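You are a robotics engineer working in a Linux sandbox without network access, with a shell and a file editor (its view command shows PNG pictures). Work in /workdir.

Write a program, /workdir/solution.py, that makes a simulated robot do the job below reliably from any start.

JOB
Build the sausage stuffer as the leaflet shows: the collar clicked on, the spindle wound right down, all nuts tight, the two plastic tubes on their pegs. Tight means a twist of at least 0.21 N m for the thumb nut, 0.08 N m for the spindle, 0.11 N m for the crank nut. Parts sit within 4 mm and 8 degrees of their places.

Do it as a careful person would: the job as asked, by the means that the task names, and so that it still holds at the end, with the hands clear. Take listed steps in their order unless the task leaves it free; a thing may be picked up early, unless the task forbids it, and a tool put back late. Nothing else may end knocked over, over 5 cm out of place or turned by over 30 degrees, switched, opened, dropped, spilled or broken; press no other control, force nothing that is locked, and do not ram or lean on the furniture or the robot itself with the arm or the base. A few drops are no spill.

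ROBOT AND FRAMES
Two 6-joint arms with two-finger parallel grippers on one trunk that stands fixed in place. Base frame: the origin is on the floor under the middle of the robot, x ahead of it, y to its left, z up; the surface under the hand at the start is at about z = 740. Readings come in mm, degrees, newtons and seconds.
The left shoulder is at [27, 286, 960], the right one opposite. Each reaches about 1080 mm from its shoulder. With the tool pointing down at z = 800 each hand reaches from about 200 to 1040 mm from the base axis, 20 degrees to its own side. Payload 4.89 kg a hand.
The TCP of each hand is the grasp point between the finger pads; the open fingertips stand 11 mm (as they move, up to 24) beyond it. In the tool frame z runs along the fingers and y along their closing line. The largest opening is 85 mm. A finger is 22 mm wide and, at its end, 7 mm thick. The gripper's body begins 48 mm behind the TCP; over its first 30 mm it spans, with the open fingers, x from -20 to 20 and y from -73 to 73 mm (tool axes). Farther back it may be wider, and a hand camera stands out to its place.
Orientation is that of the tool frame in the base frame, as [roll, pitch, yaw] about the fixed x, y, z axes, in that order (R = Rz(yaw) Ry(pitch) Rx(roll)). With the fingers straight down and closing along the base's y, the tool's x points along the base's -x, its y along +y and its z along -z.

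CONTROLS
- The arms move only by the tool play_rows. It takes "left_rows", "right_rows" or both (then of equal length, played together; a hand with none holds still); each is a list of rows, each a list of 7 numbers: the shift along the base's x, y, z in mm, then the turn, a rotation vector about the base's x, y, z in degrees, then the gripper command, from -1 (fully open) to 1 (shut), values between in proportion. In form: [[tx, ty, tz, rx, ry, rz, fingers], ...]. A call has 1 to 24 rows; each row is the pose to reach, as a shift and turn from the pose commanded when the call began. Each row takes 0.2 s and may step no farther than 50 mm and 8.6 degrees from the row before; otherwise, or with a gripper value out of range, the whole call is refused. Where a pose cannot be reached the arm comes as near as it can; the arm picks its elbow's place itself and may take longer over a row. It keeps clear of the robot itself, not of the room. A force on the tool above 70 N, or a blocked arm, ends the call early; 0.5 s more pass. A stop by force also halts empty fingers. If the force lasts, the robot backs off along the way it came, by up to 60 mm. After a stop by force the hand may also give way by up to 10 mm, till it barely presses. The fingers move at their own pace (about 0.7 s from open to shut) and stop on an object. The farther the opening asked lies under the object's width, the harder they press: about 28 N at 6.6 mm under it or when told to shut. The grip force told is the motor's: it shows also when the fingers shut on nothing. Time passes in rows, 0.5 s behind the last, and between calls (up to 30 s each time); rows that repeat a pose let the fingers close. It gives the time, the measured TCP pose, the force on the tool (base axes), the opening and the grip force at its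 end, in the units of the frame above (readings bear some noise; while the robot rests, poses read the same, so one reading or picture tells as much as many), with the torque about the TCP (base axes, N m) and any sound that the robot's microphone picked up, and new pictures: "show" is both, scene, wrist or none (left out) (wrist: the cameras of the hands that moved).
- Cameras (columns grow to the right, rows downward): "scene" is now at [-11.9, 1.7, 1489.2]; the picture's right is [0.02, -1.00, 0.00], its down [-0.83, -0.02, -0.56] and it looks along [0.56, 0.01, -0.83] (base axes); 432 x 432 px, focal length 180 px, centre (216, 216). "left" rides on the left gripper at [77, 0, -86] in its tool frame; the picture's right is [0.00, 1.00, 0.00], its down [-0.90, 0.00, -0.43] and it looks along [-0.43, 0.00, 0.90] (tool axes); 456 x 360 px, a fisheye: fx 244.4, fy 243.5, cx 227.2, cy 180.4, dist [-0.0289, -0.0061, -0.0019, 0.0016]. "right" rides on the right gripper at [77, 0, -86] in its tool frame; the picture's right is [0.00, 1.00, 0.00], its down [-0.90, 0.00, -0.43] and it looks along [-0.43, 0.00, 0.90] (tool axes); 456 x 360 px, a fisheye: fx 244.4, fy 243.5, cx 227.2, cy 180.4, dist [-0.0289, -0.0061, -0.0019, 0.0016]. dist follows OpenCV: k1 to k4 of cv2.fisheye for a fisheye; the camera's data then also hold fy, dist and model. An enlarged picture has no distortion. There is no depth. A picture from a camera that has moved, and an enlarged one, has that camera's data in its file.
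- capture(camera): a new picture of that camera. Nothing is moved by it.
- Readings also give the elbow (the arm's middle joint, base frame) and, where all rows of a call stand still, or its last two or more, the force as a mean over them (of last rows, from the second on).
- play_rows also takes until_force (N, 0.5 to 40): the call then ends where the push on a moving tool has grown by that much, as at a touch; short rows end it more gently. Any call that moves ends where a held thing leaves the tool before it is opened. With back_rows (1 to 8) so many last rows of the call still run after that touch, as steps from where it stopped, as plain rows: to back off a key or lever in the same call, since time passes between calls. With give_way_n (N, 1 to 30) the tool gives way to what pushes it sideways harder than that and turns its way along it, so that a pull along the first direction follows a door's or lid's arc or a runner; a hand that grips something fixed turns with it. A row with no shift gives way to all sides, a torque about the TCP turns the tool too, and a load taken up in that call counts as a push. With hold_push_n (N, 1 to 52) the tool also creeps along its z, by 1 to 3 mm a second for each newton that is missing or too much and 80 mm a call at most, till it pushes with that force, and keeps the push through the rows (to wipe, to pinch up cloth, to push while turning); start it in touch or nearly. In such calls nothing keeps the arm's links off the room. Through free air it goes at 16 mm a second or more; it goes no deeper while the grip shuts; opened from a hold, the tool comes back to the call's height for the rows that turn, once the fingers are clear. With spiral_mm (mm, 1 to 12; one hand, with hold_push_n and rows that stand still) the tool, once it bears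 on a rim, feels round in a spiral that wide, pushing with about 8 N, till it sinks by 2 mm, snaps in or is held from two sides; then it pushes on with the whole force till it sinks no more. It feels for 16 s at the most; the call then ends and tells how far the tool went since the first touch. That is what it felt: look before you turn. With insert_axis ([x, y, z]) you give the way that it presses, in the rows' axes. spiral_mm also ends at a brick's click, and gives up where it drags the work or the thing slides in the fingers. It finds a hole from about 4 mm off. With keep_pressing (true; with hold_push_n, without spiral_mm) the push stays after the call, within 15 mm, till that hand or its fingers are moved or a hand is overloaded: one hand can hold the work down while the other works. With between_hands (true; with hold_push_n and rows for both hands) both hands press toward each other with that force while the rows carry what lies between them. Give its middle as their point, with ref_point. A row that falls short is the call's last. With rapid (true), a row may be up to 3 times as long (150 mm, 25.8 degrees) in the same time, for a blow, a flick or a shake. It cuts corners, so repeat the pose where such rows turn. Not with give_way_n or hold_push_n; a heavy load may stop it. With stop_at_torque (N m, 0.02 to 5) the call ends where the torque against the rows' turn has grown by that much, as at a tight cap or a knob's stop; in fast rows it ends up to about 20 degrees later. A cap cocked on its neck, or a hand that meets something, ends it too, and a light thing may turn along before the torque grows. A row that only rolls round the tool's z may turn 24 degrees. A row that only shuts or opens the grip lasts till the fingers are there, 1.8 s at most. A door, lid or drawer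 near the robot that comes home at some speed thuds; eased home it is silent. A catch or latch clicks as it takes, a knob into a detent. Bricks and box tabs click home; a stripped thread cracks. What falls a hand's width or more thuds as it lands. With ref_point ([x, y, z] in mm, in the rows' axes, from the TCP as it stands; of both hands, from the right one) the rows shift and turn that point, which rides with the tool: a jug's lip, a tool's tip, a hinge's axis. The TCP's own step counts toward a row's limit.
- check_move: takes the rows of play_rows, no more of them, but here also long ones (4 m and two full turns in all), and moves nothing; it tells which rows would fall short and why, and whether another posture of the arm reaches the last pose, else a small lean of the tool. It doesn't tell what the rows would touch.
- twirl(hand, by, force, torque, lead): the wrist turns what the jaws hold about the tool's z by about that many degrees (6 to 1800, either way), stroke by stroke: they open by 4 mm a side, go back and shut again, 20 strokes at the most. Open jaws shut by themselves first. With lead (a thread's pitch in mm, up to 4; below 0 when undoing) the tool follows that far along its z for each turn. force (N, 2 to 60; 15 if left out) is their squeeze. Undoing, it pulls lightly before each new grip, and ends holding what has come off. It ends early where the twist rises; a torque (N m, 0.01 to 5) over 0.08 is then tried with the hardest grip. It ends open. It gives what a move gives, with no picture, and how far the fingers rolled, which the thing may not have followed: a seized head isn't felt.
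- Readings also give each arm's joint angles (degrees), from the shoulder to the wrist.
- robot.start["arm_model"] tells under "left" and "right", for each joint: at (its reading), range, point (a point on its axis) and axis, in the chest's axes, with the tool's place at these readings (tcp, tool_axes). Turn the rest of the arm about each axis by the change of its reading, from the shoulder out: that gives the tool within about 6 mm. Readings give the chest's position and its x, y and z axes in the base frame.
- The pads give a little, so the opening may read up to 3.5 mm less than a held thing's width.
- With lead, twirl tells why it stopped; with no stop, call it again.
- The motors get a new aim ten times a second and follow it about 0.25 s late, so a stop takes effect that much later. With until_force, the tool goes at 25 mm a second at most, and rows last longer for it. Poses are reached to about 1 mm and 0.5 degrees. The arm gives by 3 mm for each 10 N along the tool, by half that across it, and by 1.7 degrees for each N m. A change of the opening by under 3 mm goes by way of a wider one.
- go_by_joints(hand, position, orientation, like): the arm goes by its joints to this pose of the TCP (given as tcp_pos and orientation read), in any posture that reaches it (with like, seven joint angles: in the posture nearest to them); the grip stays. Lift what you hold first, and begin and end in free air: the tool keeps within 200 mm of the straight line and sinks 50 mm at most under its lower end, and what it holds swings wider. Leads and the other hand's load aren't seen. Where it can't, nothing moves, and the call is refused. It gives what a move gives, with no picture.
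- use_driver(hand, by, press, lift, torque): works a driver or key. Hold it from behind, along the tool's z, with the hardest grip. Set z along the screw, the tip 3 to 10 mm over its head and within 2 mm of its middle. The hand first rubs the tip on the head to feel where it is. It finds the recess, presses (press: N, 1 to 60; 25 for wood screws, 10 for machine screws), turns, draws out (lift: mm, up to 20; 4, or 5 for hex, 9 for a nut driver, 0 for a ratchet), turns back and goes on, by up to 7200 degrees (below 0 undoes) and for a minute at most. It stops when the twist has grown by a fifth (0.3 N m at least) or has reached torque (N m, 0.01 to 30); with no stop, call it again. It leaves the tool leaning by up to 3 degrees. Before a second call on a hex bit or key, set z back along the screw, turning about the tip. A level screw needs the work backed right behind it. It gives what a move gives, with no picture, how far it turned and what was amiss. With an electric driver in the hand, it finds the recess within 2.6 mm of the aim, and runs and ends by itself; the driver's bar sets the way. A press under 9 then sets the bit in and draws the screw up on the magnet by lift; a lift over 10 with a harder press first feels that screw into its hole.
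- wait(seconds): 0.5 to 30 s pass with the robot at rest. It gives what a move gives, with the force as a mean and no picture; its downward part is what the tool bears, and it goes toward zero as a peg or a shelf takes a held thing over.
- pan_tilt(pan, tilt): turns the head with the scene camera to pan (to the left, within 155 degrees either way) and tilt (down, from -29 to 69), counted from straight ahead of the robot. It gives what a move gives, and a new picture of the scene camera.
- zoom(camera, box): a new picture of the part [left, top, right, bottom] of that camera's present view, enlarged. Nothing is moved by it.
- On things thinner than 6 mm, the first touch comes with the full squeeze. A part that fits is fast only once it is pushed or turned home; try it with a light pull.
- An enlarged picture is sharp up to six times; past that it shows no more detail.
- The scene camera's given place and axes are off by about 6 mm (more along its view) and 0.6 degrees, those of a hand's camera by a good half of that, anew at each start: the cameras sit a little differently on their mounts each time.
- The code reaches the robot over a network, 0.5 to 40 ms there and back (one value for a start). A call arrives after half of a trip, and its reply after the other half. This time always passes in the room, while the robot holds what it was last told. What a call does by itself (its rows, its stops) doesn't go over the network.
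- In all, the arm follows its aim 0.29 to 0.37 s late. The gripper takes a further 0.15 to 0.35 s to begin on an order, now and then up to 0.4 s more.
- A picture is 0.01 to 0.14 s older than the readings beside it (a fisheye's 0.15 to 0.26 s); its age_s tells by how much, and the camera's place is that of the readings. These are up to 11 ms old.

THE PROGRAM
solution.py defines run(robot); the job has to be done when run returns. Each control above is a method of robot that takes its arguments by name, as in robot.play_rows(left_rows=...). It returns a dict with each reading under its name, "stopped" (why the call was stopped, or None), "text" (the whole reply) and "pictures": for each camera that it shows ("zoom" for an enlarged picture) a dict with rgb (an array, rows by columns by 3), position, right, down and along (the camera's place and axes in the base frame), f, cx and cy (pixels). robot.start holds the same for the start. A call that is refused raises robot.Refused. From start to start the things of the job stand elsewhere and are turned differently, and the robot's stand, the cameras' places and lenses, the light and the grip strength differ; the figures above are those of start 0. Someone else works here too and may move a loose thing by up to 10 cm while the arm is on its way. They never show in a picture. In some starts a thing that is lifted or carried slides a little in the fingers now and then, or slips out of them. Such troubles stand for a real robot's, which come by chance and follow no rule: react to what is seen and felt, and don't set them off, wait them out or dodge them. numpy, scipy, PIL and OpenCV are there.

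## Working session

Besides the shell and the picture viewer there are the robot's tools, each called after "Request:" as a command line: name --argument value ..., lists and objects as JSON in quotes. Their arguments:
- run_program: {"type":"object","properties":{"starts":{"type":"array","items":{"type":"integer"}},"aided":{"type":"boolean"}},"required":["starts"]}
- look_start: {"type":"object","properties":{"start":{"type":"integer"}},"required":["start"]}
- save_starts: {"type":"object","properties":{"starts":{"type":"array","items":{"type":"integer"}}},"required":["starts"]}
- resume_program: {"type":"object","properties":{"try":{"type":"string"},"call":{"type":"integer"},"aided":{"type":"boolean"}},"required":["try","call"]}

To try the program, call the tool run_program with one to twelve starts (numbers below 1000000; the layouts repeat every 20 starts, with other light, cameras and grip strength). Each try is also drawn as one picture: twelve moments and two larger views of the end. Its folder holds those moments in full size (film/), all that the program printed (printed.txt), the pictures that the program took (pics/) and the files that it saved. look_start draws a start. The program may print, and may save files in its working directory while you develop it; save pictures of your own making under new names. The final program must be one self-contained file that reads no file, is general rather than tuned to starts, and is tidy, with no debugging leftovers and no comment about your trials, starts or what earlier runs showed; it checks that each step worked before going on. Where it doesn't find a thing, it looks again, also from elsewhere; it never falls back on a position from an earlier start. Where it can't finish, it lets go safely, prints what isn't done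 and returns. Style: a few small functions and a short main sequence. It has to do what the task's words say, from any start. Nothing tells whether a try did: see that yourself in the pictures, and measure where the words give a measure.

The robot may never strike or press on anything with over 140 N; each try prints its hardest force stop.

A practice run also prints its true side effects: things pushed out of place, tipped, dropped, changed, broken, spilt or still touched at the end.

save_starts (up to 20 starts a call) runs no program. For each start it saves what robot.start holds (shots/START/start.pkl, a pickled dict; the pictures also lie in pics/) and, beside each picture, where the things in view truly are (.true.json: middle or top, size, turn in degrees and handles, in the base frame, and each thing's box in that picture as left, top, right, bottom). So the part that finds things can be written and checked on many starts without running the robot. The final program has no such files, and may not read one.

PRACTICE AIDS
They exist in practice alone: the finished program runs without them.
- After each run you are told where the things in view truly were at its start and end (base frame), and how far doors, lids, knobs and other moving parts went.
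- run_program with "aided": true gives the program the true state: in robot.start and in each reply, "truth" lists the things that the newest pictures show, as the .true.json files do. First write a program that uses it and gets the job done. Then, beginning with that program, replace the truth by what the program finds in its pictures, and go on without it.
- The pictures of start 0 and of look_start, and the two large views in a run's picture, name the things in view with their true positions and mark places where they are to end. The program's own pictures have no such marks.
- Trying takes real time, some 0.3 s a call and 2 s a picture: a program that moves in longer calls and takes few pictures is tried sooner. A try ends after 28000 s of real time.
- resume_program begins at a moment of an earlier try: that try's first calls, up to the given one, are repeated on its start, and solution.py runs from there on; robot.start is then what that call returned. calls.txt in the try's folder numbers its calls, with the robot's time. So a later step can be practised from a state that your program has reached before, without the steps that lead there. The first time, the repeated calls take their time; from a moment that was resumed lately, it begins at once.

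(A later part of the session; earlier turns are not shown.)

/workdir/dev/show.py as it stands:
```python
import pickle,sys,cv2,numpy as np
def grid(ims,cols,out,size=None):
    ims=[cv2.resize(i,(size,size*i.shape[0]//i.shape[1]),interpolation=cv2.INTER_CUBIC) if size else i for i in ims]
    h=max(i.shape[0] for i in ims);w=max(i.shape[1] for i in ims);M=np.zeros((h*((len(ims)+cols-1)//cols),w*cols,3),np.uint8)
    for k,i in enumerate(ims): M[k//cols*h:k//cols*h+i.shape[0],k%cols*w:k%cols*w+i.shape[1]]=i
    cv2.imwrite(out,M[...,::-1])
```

```bash
cd /workdir && cat src/i_work.py; cat dev/log.py; cat dev.py; cat dev/tools.py
```

```text
# ---------------------------------------------------------------- taking and putting

TOUCH = 4.0
ATTEMPTS = 14
HELD = np.array([2, 0.5, 0.8, 0.7, 3, 2])
IN_BARREL = (PISTON, SEAL, PLATE, COLLAR)
SQUARE = Model(SPINDLE.solids[1])


class Crowded(Trouble):
    """Other things leave no room for the fingers."""


def entered(part, pose, places):
    """The place, if any, on whose way in the part already is."""
    for place in sorted(places, key=lambda place: angle(place.pose[:3, 0], pose[:3, 0])):
        aside, tilt = place.misfit(pose)
        if place.final and aside < 6 and tilt < 15 and -5 < place.height(pose) < place.entry - 2:
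            return place
    return None


def locate(bench, part):
    """Measures the part from near by, and searches for it if it is not where it was. Returns the views."""
    last_seen = part.last_seen = part.last_seen if part.pose is None else part.pose
    seat = min(seats(bench, part), key=lambda place: angle(place.pose[:3, 0], last_seen[:3, 0]))
    inside = [seat.above(height) for height in np.unique([0, 4, 8, seat.drop])]
    likely, farthest = ([], np.inf) if part.pose is None else ([part.pose], seat.entry)
    if seat.misfit(last_seen)[0] < 30 and -5 < seat.height(last_seen) < farthest:
        likely = inside + likely
    for guesses in filter(None, itertools.chain([likely], bench.search(part, last_seen), [inside])):
        part.pose, middle = guesses[0], apply(guesses[0], part.model.middle)
        sunk = part.model in IN_BARREL and seat.misfit(part.pose)[0] < 30
        hand = bench.use(bench.side_of(middle, part.side))
        hand.asked = max(hand.asked, 40)
        views = bench.look_around(hand, middle, part.model.radius + 18, *((18, (-60, 60)) if sunk else (32,)))
        if views and bench.measure(hand, part, views, guesses):
            return views
    part.pose = None
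    raise Trouble("it is nowhere to be seen")


def in_view(thing, view, others):
    return len(visible_contour(thing.model, thing.pose, view, others)[0]) > 30


def approach(bench, part, places):
    """Brings a hand to just short of the best grip on the part. Returns the hand, the grip and the tool's goal."""
    side, whole, part.pose = bench.side_of(part.pose[:3, 3], part.side), bench.terrain(), squared(part)
    for hand in map(bench.use, (side, -side)):
        for (tool, grip), _ in approaches(hand, bench.terrain(part), part, places):
            skin = gripper(round(grip.opening)).skin
            back = next((back for back in range(35, 200, 10) if whole.room(apply(tool @ shift(z=-back), skin), 5) > 8), 35)
            hand.asked = grip.opening
            if route := hand.route(tool @ shift(z=-back), whole, tool, shift(z=40) @ tool):
                hand.follow(route)
                part.pose = tool @ inv(grip.pose)
                return hand, grip, back
    raise Crowded("there is no room to grip it")


def take(bench, part, views, places):
    """Grips the part so that it can be brought to one of the places. Returns the hand that holds it."""
    hand, grip, back = approach(bench, part, places)
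    view = hand.view(apply(part.pose, part.model.middle), part.model.radius + 15)
    others = bench.shapes(part)
    if in_view(part, view, others) and fit(part.model, part.pose, [view], others, HELD / 10, (1,))[1] < SEEN:
        raise Trouble("it has been moved")
    part.pose, _ = fit(part.model, part.pose, [*views, view], others, reaches=(1.5, 0.8, 0.4))
    goal, grip.cost = part.pose @ grip.pose, grip.cost + 2
    before = goal @ shift(z=-back)
    way = [*between(hand.pose, before), *between(before, goal, 5), *between(goal, goal @ shift(z=grip.grope), 1)]
    if not hand.play(way, until_force=TOUCH) and norm(step_to(hand.pose, goal)[:3]) > 3.5:
        raise Trouble("the fingers met something on the way to it")
    hand.fingers(grip.holding)
    if abs(hand.opening - grip.width) > min(4.5, 0.6 * grip.width):
        raise Trouble("the fingers missed it")
    offset = step_to(hand.pose, goal)[:3] @ hand.pose[:3, :3]
    part.in_hand, part.pose, grip.cost = shift(offset[0], 0, offset[2]) @ inv(grip.pose), None, grip.cost - 2
    hand.load, hand.grip, hand.held, hand.snapped, part.tries = part, grip, hand.opening, False, 0
    return hand


def held_pose(hand):
    return hand.pose @ hand.load.in_hand


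def check_load(bench, hand):
    """Measures how the part sits in the fingers."""
    part, pose = hand.load, held_pose(hand)
    view = hand.view(apply(pose, part.model.middle), part.model.radius + 12)
    view.screens.pop()
    options = dict(slack=HELD, axes=hand.pose[:3, :3], reaches=(2, 1, 0.6, 0.3))
    fits = [fit(part.model, pose, [view], bench.shapes(), **options)]
    if fits[0][1] < 0.45:
        for x, z, lean in itertools.product((-4, 0, 4), (-2, 3, 8), (-10, 0, 10)):
            slid = hand.pose @ shift(x, 0, z) @ turn("y", lean) @ part.in_hand
            fits.append(fit(part.model, slid, [view], bench.shapes(), **options))
    pose, support = max(fits, key=lambda found: found[1] + 0.08 * (found is fits[0]))
    if support > SEEN:
        part.in_hand = inv(hand.pose) @ pose


def check_host(bench, hand):
    """Measures where the thing stands that is to guide the part in the hand."""
    host = hand.load.host
    view = hand.view(apply(host.pose, host.model.middle), host.model.radius + 10)
    if not in_view(host, view, bench.shapes(host)):
        return
    pose, support = fit(host.model, host.pose, [view], bench.shapes(host), ON_TABLE * (1, 1, 1, 1, 1, 0.01))
    if support < 0.6 * SEEN or norm((pose - host.pose)[:3, 3]) > 4:
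        bench.follow_base(hand)
        raise Trouble("the base has been moved")
    if host.model is PISTON:
        host.pose = pose


def hover(bench, hand, places):
    """Lifts the part and brings it to just short of the best of the places, which it returns."""
    part, terrain = hand.load, bench.terrain()
    if terrain.room(hand.skin(hand.pose), 5) < 15:
        hand.follow(between(hand.pose, shift(z=30) @ hand.pose, 10))
    for (tool, place), _ in destinations(hand, terrain, hand.grip, part.in_hand, with_slack(part, places)):
        if route := hand.route(place.above(place.entry + 18) @ inv(part.in_hand), terrain, tool):
            break
    else:
        raise Trouble("there is no room to put it down")
    hand.follow(route)
    if place.final:
        check_host(bench, hand)
        place.pose = min((seat.pose for seat in seats(bench, part)), key=lambda pose: norm(step_to(pose, place.pose)))
    check_load(bench, hand)
    hand.settle(place.above(place.entry + 5) @ inv(part.in_hand), part.in_hand[:3, 3], place.out)
    return place


def feed(hand, place):
    """Feeds the part in, slowly at both ends of the way, and feels for the way where it bears on a rim."""
    def left(mark):
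        return place.height(held_pose(hand)) - mark

    end = place.drop if place.final and place.drop else -2.5
    for mark, pace in ((place.entry - 4, 1.5), (place.drop + 5, 5), (end, 1.5)):
        for _ in range(3):
            if left(max(mark, end)) < 1 or hand.slide(-left(max(mark, end)) * place.out, pace, until_force=TOUCH):
                break
            if left(place.drop) < 3.5 or not place.final:
                return
            hand.press(-place.out, 9, 2, spiral_mm=4)
        else:
            hand.slide(-left(place.entry + 10) * place.out, 10)
            raise Trouble("it does not go in")


def let_go(hand, place):
    part = hand.load
    part.pose, hand.load = place.pose, None
    hand.fingers(hand.grip.parting)


def withdraw(hand, way=35):
    hand.slide(-way * hand.pose[:3, 2], 12)


def click(hand):
    """Pushes the collar home. Tells whether it has snapped on or, unheard, lifts the piston at a light pull."""
    hand.slide(-12 * UP, 1.2, until_force=TOUCH)
    if hand.snapped:
        return True
    hand.slide(7 * UP, 3)
    hand.fingers(hand.asked)
    weight = -hand.force[2]
    hand.slide(-12 * UP, 1.2, until_force=2 * TOUCH)
    return hand.snapped or weight > 1.3


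def screw(hand, place):
    """Starts the thread and winds the part down until it is tight."""
    part = hand.load
    hand.roll(-165, hold_push_n=3)
    hand.roll(160, hold_push_n=3, stop_at_torque=0.05)
    height = place.height(held_pose(hand))
    let_go(hand, place)
    for _ in range(8):
        upright = turn("z", heading(hand.pose[:, 0]) + 180) @ DOWN
        hand.settle(shift(*apply(place.above(height), hand.grip.pose[:3, 3])) @ upright)
        rolled, tight = hand.twirl(by=360 if part.pitch > 4 else 900, force=15, lead=min(part.pitch, 4),
                                   torque=part.torque)
        height = max(height - part.pitch * rolled / 360, 0)
        if tight:
            return True
    return False


def put(bench, hand, places):
    """Brings the part in the hand to one of the places and makes it fast there."""
    part = hand.load
    part.tries += 1
    place = entered(part, held_pose(hand), places) or hover(bench, hand, places)
    feed(hand, place)
    if place.final and not place.drop:
        hand.press(-place.out, 10)
    if place.final and part.pitch:
        part.fast = screw(hand, place)
    else:
        part.fast = place.final and (part.model is not COLLAR or click(hand))
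        let_go(hand, place)
    withdraw(hand)


def is_seated(bench, part, views):
    seat = seats(bench, part)[0]
    aside, tilt = seat.misfit(part.pose)
    if part.model is SPINDLE:
        part.pose = best_turn(SQUARE, part.pose, views, bench.shapes(), range(0, 90, 2))
    return aside < 3.5 and tilt < 6 + part.sag and abs(seat.height(part.pose) - 1) < 3


def recover(bench):
    """Frees the empty hands after a step has gone wrong."""
    for hand in bench.hands.values():
        if not hand.load:
            with contextlib.suppress(Trouble):
                hand.fingers(min(hand.opening + 7, 85))
                if bench.terrain().room(hand.skin(hand.pose), 8) < 20:
                    withdraw(hand)


def set_aside(bench, part):
    views, places = locate(bench, part), sidings(bench, part)
    put(bench, take(bench, part, views, places), places)


def make_room(bench, part):
    """Sets aside the nearest loose neighbour that can be gripped."""
    for other in neighbours(bench, part):
        with contextlib.suppress(Crowded):
            return set_aside(bench, other)
    raise Trouble("there is no room to grip it")


def advance(bench, part):
    """Takes the part one move nearer to its place, unless it is seen to sit there already."""
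    if not bench.holder():
        wanted = part
        for lost in (other for other in bench.parts if other.pose is None and other is not part):
            locate(bench, lost)
        try:
            for wanted in in_the_way(bench, part):
                set_aside(bench, wanted)
            wanted, views = part, locate(bench, part)
            part.placed = is_seated(bench, part, views) and part.fast
            if part.placed:
                return
            take(bench, part, views, seats(bench, part) + sidings(bench, part))
        except Crowded:
            make_room(bench, wanted)
            return
    load = bench.holder().load
    put(bench, bench.holder(), (seats(bench, part) if load is part and part.tries < 2 else []) + sidings(bench, load))


def install(bench, part):
    """Takes a part to its place, by way of a better spot if need be. Tells whether it sits there."""
    for _ in range(ATTEMPTS):
        try:
            advance(bench, part)
        except Trouble as trouble:
            print(f"Trouble with the {part.name}: {trouble}.")
            recover(bench)
        if part.placed:
            return True
    return False


def prepare(bench):
    for hand in bench.hands.values():
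        bench.park(hand)
    bench.overlook()
    for side in SIDES:
        bench.calibrate(bench.use(side))
        bench.survey(bench.use(side))
    bench.unseen.pose = None


def assemble(bench):
    """Installs the parts in their order, and looks again at those that a later one had to pull straight."""
    if all(install(bench, part) for part in bench.parts):
        for part in filter(lambda part: part.sag, bench.parts):
            part.sag, part.placed = 0, False
            part.placed = is_seated(bench, part, locate(bench, part))


def finish(bench):
    """Puts down what is still held and takes the hands clear."""
    for _ in range(3):
        try:
            if hand := bench.holder():
                put(bench, hand, sidings(bench, hand.load))
            for hand in bench.hands.values():
                bench.park(hand)
            return
        except Trouble:
            recover(bench)


def run(robot):
    bench = Bench(robot)
    try:
        prepare(bench)
        assemble(bench)
    except (Trouble, robot.Refused) as trouble:
        print(f"Had to stop: {trouble}.")
    finish(bench)
    if missing := [part.name for part in bench.parts if not part.placed]:
        print("Not done:", ", ".join(missing))
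import pickle,time,sys,re,os
np.set_printoptions(precision=1,suppress=True,linewidth=200)
LOG=[]; FITS=[]; STATE={'t':0,'n':0,'bench':None,'f':None}
def log(*a):
    if STATE['f'] is None: STATE['f']=open('log.txt','w')
    print(f"{STATE['n']:4d} {STATE['t']:6.1f}",*a,file=STATE['f'],flush=True)
KNOWN=re.compile(r'^(t|(left|right)_(tcp_pos|orientation|wrist_force|torque|opening|grip_force|joint angles|elbow)|chest \w+|head pan, tilt|stopped|truth):.*$',re.M)
class Spy:
    def __init__(s,r): s.r=r; s.start=r.start; s.Refused=r.Refused
    def __getattr__(s,name):
        def call(**kw):
            rep=getattr(s.r,name)(**kw); STATE['n']+=1; STATE['t']=rep.get('t',STATE['t'])
            if name=='twirl' and 'fingers rolled' not in rep:
                log('KEYS',list(rep)); rep['fingers rolled']=float(re.search(r'fingers rolled: (\S+)',rep['text'])[1])
            if name=='check_move':
                if 'short' in rep['text']: log('    check',rep['text'][:110])
            elif name not in('zoom','capture'):
                h=kw.get('hand') or ('left' if 'left_rows' in kw else 'right'); rows=kw.get(h+'_rows')
                opt={k:(np.round(v,2).tolist() if not isinstance(v,str) else v) for k,v in kw.items() if not k.endswith('_rows') and k!='hand'}
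                extra=' '.join(l for l in KNOWN.sub('',rep['text']).split('\n') if l.strip() and 'joints allow' not in l)
                log('   ',name if name!='play_rows' else f'{len(rows)}r {np.array(rows[-1][:6])}',h[0],opt or '','->',np.array(rep[h+'_tcp_pos']),'F',np.array(rep[h+'_wrist_force']),'w',rep[h+'_opening'],rep[h+'_grip_force'],('STOP '+str(rep['stopped'])) if rep['stopped'] else '',extra[:400])
            return rep
        return call
def model_name(m):
    return next((k for k,v in globals().items() if v is m),'?')
def jpg(a): return cv2.imencode('.jpg',a[...,::-1],[1,93])[1].tobytes()
_fit=fit
def fit(model,pose,views,others=(),*a,**k):
    p,s=_fit(model,pose,views,others,*a,**k); caller=sys._getframe(1).f_code.co_name
    d=step_to(pose,p)
    if 'axes' in k: d=np.r_[d[:3]@k['axes'],d[3:]@k['axes']]
    log(f'fit#{len(FITS)}',caller,model_name(model),'sup %.2f'%s,'moved',d,'at',p[:3,3],'tilt %.1f'%angle(p[:3,2],UP))
    FITS.append(dict(model=model_name(model),start=pose,pose=p,support=s,caller=caller,others=[(model_name(m),q) for m,q in others],args=a,kw=k,views=[keep(v) for v in views]))
    return p,s
VIEWS={}
WIDTHS={}; _gripper=gripper
def gripper(w): m=_gripper(w); WIDTHS[id(m)]=w; return m
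def keep(v):
    if not hasattr(v,'key'):
        v.key=len(VIEWS); VIEWS[v.key]=dict(picture={**v.picture,'rgb':jpg(v.rgb)},screens=[(WIDTHS[id(m)],q) for m,q in v.screens[:1]])
    VIEWS[v.key].update(pose=v.pose,f=v.f); return v.key
def dump(): pickle.dump((FITS,VIEWS),open('fits.pkl','wb'))
_View_init=View.__init__
def snapshot(b):
    return dict(table=b.table,poses=[t.pose for t in (b.base,b.leaflet,b.boards[1],b.boards[-1])],parts=[(p.pose,p.placed) for p in b.parts],hands={s:(h.error,h.white) for s,h in b.hands.items()})
def restore(b,s):
    b.table=s['table']; b.unseen.pose=None
    for t,p in zip((b.base,b.leaflet,b.boards[1],b.boards[-1]),s['poses']): t.pose=p
    for t,(p,d) in zip(b.parts,s['parts']): t.pose,t.placed=p,d
    for k,(e,w) in s['hands'].items(): b.hands[k].error,b.hands[k].white=e,w
def traced(f):
    def g(*a,**k):
        names=[x.name for x in a if isinstance(x,Thing)]; c=time.process_time()
        log('>',f.__name__,*names)
        try: return f(*a,**k)
        except Trouble as e:
            if not getattr(e,'told',0): log('TROUBLE',f.__name__,e); e.told=1
            raise
    return g
for _n in TRACE if 'TRACE' in globals() else ('locate','approach','take','hover','feed','click','screw','put','set_aside','recover','check_host','finish'):
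    if _n in globals(): globals()[_n]=traced(globals()[_n])
_install=install; SNAPS={}
_approach=approach
def approach(bench,part,places):
    r=_approach(bench,part,places); T=part.pose@r[1].pose
    log('grip cost %.1f lean %.0f open %.0f back %d room %.0f'%(r[1].cost,angle(T[:3,2],-UP),r[1].opening,r[2],12/np.exp(crowding(bench.terrain(part),T,r[1].opening,r[1].width)/3)),r[0].name); return r
_hover=hover
def hover(bench,hand,places):
    r=_hover(bench,hand,places); log('place',r.pose[:3,3],'final' if r.final else 'ASIDE %.0f'%r.cost,'lean %.0f'%angle(hand.pose[:3,2],-UP),'misfit %.1f %.1f'%r.misfit(held_pose(hand))); return r
_feed=feed
def feed(hand,place):
    r=_feed(hand,place); log('fed to %.1f'%place.height(held_pose(hand))); return r
_find=Bench.find
def find(self,part,rests,views,clues,middle,reach,home=None):
    _find(self,part,rests,views,clues,middle,reach,home)
    if self.unseen.pose is None: log('SEARCH',part.name,middle,reach,'->',apply(part.pose,part.model.middle),'tilt %.0f'%angle(part.pose[:3,2],UP))
Bench.find=find
_coloured=coloured
def coloured(*a):
    r=_coloured(*a)
    if not r: log('NOT COLOURED')
    return r
ATTEMPTS=OPT.get('attempts',ATTEMPTS)
class Enough(BaseException): pass
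def install(bench,part):
    k=bench.parts.index(part)
    if k<OPT.get('first',0) or k in OPT.get('skip',()): return True
    if k not in SNAPS: SNAPS[k]=dict(n=STATE['n']+OPT.get('call',0),state=snapshot(bench),start={k:v for k,v in STATE['start'].items() if k!='truth'})
    if k>OPT.get('last',99): raise Enough
    t,c=STATE['t'],time.process_time(); log('=====',k,part.name)
    r=_install(bench,part)
    if part.pose is not None:
        e=inv(seats(bench,part)[0].pose)@part.pose
        log('done' if r else 'FAILED',part.name,e[:3,3],'tilt %.1f'%angle(e[:3,2],UP),'%.0fs cpu %.0f'%(STATE['t']-t,time.process_time()-c))
    return r or OPT.get('goon',False)
_prepare=prepare
def prepare(bench):
    STATE['bench']=bench
    if 'state' in OPT: restore(bench,OPT['state'])
    else: _prepare(bench)
    log('prepared cpu %.0f rss %d'%(time.process_time(),__import__('resource').getrusage(0).ru_maxrss//1024))
_run=run
def run(robot):
    import traceback
    spy=Spy(robot); spy.start=dict(robot.start)
    if 'state' in OPT:
        spy.start.update(arm_model=OPT['arm_model'],pictures={})
        for n in ('left','right'):
            T=shift(*spy.start[n+'_tcp_pos'])@turn('xyz',*spy.start[n+'_orientation'])@OPT['mount'][n]
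            spy.start['pictures'][n]={**OPT['lens'][n],'rgb':np.zeros((360,456,3),np.uint8),'position':T[:3,3],'right':T[:3,0],'down':T[:3,1],'along':T[:3,2]}
    STATE['start']={**spy.start,'pictures':{n:{k:v for k,v in p.items() if k!='rgb'} for n,p in spy.start['pictures'].items()}}
    try: _run(spy)
    except Enough: pass
    except Exception as e:
        tb=traceback.extract_tb(e.__traceback__)
        print('CRASH',repr(e)[:300],[(f.name,f.lineno) for f in tb][-6:]); log('CRASH',traceback.format_exc())
    dump(); pickle.dump(SNAPS,open('snaps.pkl','wb'))
    print('t %.0f cpu %.0f rss %d'%(STATE['t'],time.process_time(),__import__('resource').getrusage(0).ru_maxrss//1024))
#!/usr/bin/env python3
"""dev.py [first=K] [last=K] [skip=(..)] [resume=RUN] [extra=file]: instrumented solution.py"""
import sys,glob,pickle,base64,zlib
import numpy as np
from scipy.spatial.transform import Rotation
opt=dict(a.split('=') for a in sys.argv[1:]); resume=opt.pop('resume',None); extra=opt.pop('extra',None)
opt={k:eval(v) for k,v in opt.items()}
if resume:
    s=pickle.load(open(f'/workdir/runs/{resume}/snaps.pkl','rb'))[opt['first']]; st=s['start']; mount={}
    for n in ('left','right'):
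        T=np.eye(4); T[:3,3]=st[n+'_tcp_pos']; T[:3,:3]=Rotation.from_euler('xyz',st[n+'_orientation'],degrees=True).as_matrix()
        p=st['pictures'][n]; C=np.eye(4); C[:3,3]=p['position']; C[:3,:3]=Rotation.from_matrix(np.column_stack([p['right'],p['down'],p['along']])).as_matrix()
        mount[n]=np.linalg.inv(T)@C
    opt.update(state=s['state'],arm_model=st['arm_model'],mount=mount,lens=st['pictures'],call=s['n']); print('resume at call',s['n'])
text=''.join(open(f).read() for f in sorted(glob.glob('/workdir/src/*.py')))
if extra: text+='\n\n'+open(extra).read()
text+=f'\n\nimport pickle,base64,zlib\nOPT=pickle.loads(zlib.decompress(base64.b64decode({base64.b64encode(zlib.compress(pickle.dumps(opt)))!r})))\n'+open('/workdir/dev/log.py').read()
open('/workdir/solution.py','w').write(text); compile(text,'solution.py','exec'); print(len(text.splitlines()),'lines')
import pickle,sys,time,glob
sys.path.insert(0,'/workdir/dev')
from show import grid
np.set_printoptions(precision=2,suppress=True,linewidth=170)
def overlay(view,shapes,scale=2,others=(),col=(0,255,0),crop=None):
    im=cv2.resize(view.rgb,None,fx=scale,fy=scale,interpolation=cv2.INTER_CUBIC)
    allp=[]
    for m,p in shapes:
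        pts,_=visible_contour(m,p,view,[s for s in [*shapes,*others] if s[1] is not p],most=3000)
        px=(view.project(apply(p,pts))+.5)*scale-.5; allp.append(px)
        for u,v in px: cv2.circle(im,(int(round(u*8)),int(round(v*8))),6,col,-1,cv2.LINE_AA,3)
    if crop and len(np.vstack(allp)):
        a=np.vstack(allp); c=(a.min(0)+a.max(0))/2; h=int((a.max(0)-a.min(0)).max()/2*crop)+4
        im=cv2.getRectSubPix(im,(2*h,2*h),(float(c[0]),float(c[1])))
    return im
def ortho(view,T,w,h,res=4,step=10):
    """picture of the plane z=0 of frame T; x to the right, y up; grid ticks"""
    xs=np.arange(w[0],w[1],1/res); ys=np.arange(h[1],h[0],-1/res); X,Y=np.meshgrid(xs,ys)
    px=view.project(apply(T,np.stack([X,Y,0*X],-1))).astype(np.float32)
    im=cv2.remap(view.rgb,px,None,cv2.INTER_CUBIC).copy()
    for x in range(int(np.ceil(w[0]/step))*step,int(w[1]),step):
        u=int((x-w[0])*res); cv2.putText(im,str(x),(u-8,10),0,.33,(255,255,255),1,cv2.LINE_AA)
        for y in range(int(np.ceil(h[0]/step))*step,int(h[1]),step):
            v=int((h[1]-y)*res); cv2.drawMarker(im,(u,v),(0,255,255),cv2.MARKER_CROSS,3)
            cv2.putText(im,str(y),(0,v+3),0,.33,(255,255,255),1,cv2.LINE_AA)
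    return im
def PP(T): return f"{T[:3,3]} rpy {Rotation.from_matrix(T[:3,:3]).as_euler('xyz',degrees=True)}"
from scipy.spatial import cKDTree
def shapefit(build,prm,groups,reaches=(3,2,1.2,.7,.5,.4),fixed=(),cams=None,focal=False,verbose=True):
    """groups: list of dict(pose,views,slack,others). cams: {name: correction} refined if given (view.hand, view.given)"""
    prm=dict(prm); keys=[k for k in prm if k not in fixed]; p0=dict(prm)
    for g in groups: g['start']=g['pose']
    names=list(cams) if cams else []; fs={n:0. for n in names}
    n=len(keys)+6*len(groups)+7*len(names)
    for reach in reaches:
      for it in range(2):
        m=build(**prm); ms=[build(**{**prm,k:prm[k]+.1}) for k in keys]
        H=np.zeros((n,n)); b=np.zeros(n); W=[]
        for i,k in enumerate(keys): H[i,i]+=1/2**2; b[i]+=(p0[k]-prm[k])/2**2
        for gi,g in enumerate(groups):
            o=len(keys)+6*gi; S=np.diag(1/np.array(g.get('slack',FREE),float)**2); H[o:o+6,o:o+6]+=S; b[o:o+6]+=S@step_to(g['pose'],g['start'])
            T=g['pose']
            for v in g['views']:
                pts,tan=visible_contour(m,T,v,g.get('others',()),most=3000)
                if len(pts)<8: continue
                pts=apply(T,pts); tan=tan@T[:3,:3].T
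                ac,gap,w=v.find_edges(pts,tan,reach); J=np.zeros((len(pts),n)); W.append(w)
                for i,mm in enumerate(ms):
                    q,qt=mm.contour(T,v.eye)
                    _,j=cKDTree(np.hstack([q,5*qt])).query(np.hstack([pts,5*tan])); d=q[j]-pts
                    mt=unit(qt[j]+tan); d=d-mt*(d*mt).sum(1,keepdims=True)
                    J[:,i]=np.clip((d*ac).sum(1)/.1,-2,2)*(norm(d,axis=1)<.4)
                J[:,o:o+6]=lever(pts,ac,T[:3,3])
                if cams:
                    c=len(keys)+6*len(groups)+7*names.index(v.hand)
                    J[:,c:c+6]=-lever(apply(inv(v.given),pts),ac@v.given[:3,:3],cams[v.hand][:3,3])
                    if focal: J[:,c+6]=.01*(apply(inv(v.pose),pts)[:,:2]*(ac@v.pose[:3,:3])[:,:2]).sum(1)
                H+=J.T*w@J/reach**2; b+=J.T@(w*gap)/reach**2
        st=np.linalg.solve(H+1e-2*np.eye(n),b)
        for i,k in enumerate(keys): prm[k]+=st[i]
        for gi,g in enumerate(groups): g['pose']=nudged(g['pose'],st[len(keys)+6*gi:][:6])
        for ci,nm in enumerate(names):
            s=st[len(keys)+6*len(groups)+7*ci:][:7]; cams[nm]=nudged(cams[nm],s[:6]); fs[nm]+=s[6]
            for g in groups:
                for v in g['views']:
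                    if v.hand==nm: v.pose=v.given@cams[nm]; v.f*=1+.01*s[6]
    if verbose:
        sd=np.sqrt(np.diag(np.linalg.inv(H+1e-2*np.eye(n))))
        print(' '.join(f'{k}={prm[k]:.2f}'+('?' if sd[i]>.15 else '') for i,k in enumerate(keys)),'support %.2f'%np.concatenate(W).mean())
        for g in groups: print('  ',PP(g['pose']))
        for nm in names: print('  ',nm,step_to(np.eye(4),cams[nm]),'f%%: %.2f'%fs[nm])
    return prm,build(**prm)
def mkview(p,cams=None):
    v=View(p,cams[p['hand']] if cams else np.zeros(7)); v.given=camera_pose(p); v.hand=p['hand']; v.tag=p.get('tag'); return v
def dataset(i):
    f=(glob.glob(f'/workdir/runs/01[45]_start{100+i}/data.pkl')+glob.glob(f'/workdir/runs/013_start{i}/data.pkl'))[0]
    return pickle.load(open(f,'rb'))
def hview(p,error): return View(p,error,[(gripper(round(float(p['opening']))),p['tcp'])])
import functools
@functools.cache
def SET(): return pickle.load(open('/workdir/dev/set.pkl','rb'))
def sviews(i,n,kind='survey'): d=SET()[i][n]; return [hview(p,d['error']) for p in d[kind]]
def save(ims,cols,name='v/a.png',size=None):
    size=size or ims[0].shape[1::-1]
    ims=[cv2.resize(i,size,interpolation=cv2.INTER_AREA) for i in ims]
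    while len(ims)%cols: ims.append(0*ims[0])
    cv2.imwrite(name,np.vstack([np.hstack(ims[i:i+cols]) for i in range(0,len(ims),cols)])[...,::-1])
def white_of(i,n): return np.percentile(np.vstack([p['rgb'][::4,::4].reshape(-1,3) for p in SET()[i][n]['cal']]),80,axis=0)
def spins(rest,step=15,span=360): return [turn('z',a)@rest for a in range(0,span,step)]
@functools.cache
def fits(run):
    F,vs=pickle.load(open(f'/workdir/runs/{run}/fits.pkl','rb'))
    def mk(d):
        v=View({**d['picture'],'rgb':cv2.imdecode(np.frombuffer(d['picture']['rgb'],np.uint8),1)[...,::-1].copy()},screens=[(gripper(w),q) for w,q in d['screens']]); v.pose=d['pose']; v.eye=v.pose[:3,3]; v.f=d['f']; return v
    mk=functools.cache(lambda i,mk=mk:mk(vs[i]))
    for f in F: f['get']=lambda f=f:[mk(i) for i in f['views']]; f['m']=globals().get(f['model']); f['o']=[(globals()[n],q) for n,q in f['others'] if n!='?']
    return F
def showfits(run,ids,cols=6,size=300,key='pose',name='v/a.png'):
    ims=[]
    for k in ids:
        f=fits(run)[k]
        for v in f['get']():
            im=cv2.resize(overlay(v,[(f['m'],f[key])],others=f['o'],scale=2),(size,size),interpolation=cv2.INTER_AREA); cv2.putText(im,f"{k} {f['caller']} {f['support']:.2f}",(3,14),0,.5,(255,255,0),1,cv2.LINE_AA); ims.append(im)
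    save(ims,cols,name)
FOUND_ORDER={'left':[None,None,0,3,4,5,1,2,6],'right':[None,None,9,15,7,8,18,12,13,16,10,11,17,14]}
class FakeRobot:
    Refused=KeyError
    def __init__(s,st): s.start=st
@functools.cache
def FOUND(): return {**pickle.load(open('/workdir/dev/found0.pkl','rb')),**pickle.load(open('/workdir/dev/found10.pkl','rb'))}
def layout(i):
    d=SET()[i]; b=Bench(FakeRobot(d['start'])); b.unseen.pose=None
    b.base.pose=d['left']['base']; b.table=b.base.pose[2,3]
    for n,s in (('left',1),('right',-1)):
        L=FOUND()[i,n]; dz=shift(z=b.table-d[n]['base'][2,3]); b.leaflet.pose=dz@L[0]; b.boards[s].pose=dz@L[1]
        for k,p in zip(FOUND_ORDER[n][2:],L[2:]): b.parts[k].pose=dz@p@(shift(z=-4.7) if k in (12,13) else np.eye(4))
    return b
def snap(run,k):
    s=pickle.load(open(f'/workdir/runs/{run}/snaps.pkl','rb'))[k]; st=s['start']
    st={**st,'pictures':{n:{**p,'rgb':np.zeros((360,456,3),np.uint8)} for n,p in st['pictures'].items()}}
    b=Bench(FakeRobot(st)); s=s['state']; b.table=s['table']; b.unseen.pose=None
    for t,p in zip((b.base,b.leaflet,b.boards[1],b.boards[-1]),s['poses']): t.pose=p
    for t,(p,d) in zip(b.parts,s['parts']): t.pose,t.placed=p,d
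    for k,(e,w) in s['hands'].items(): b.hands[k].error,b.hands[k].white=e,w
    return b
```

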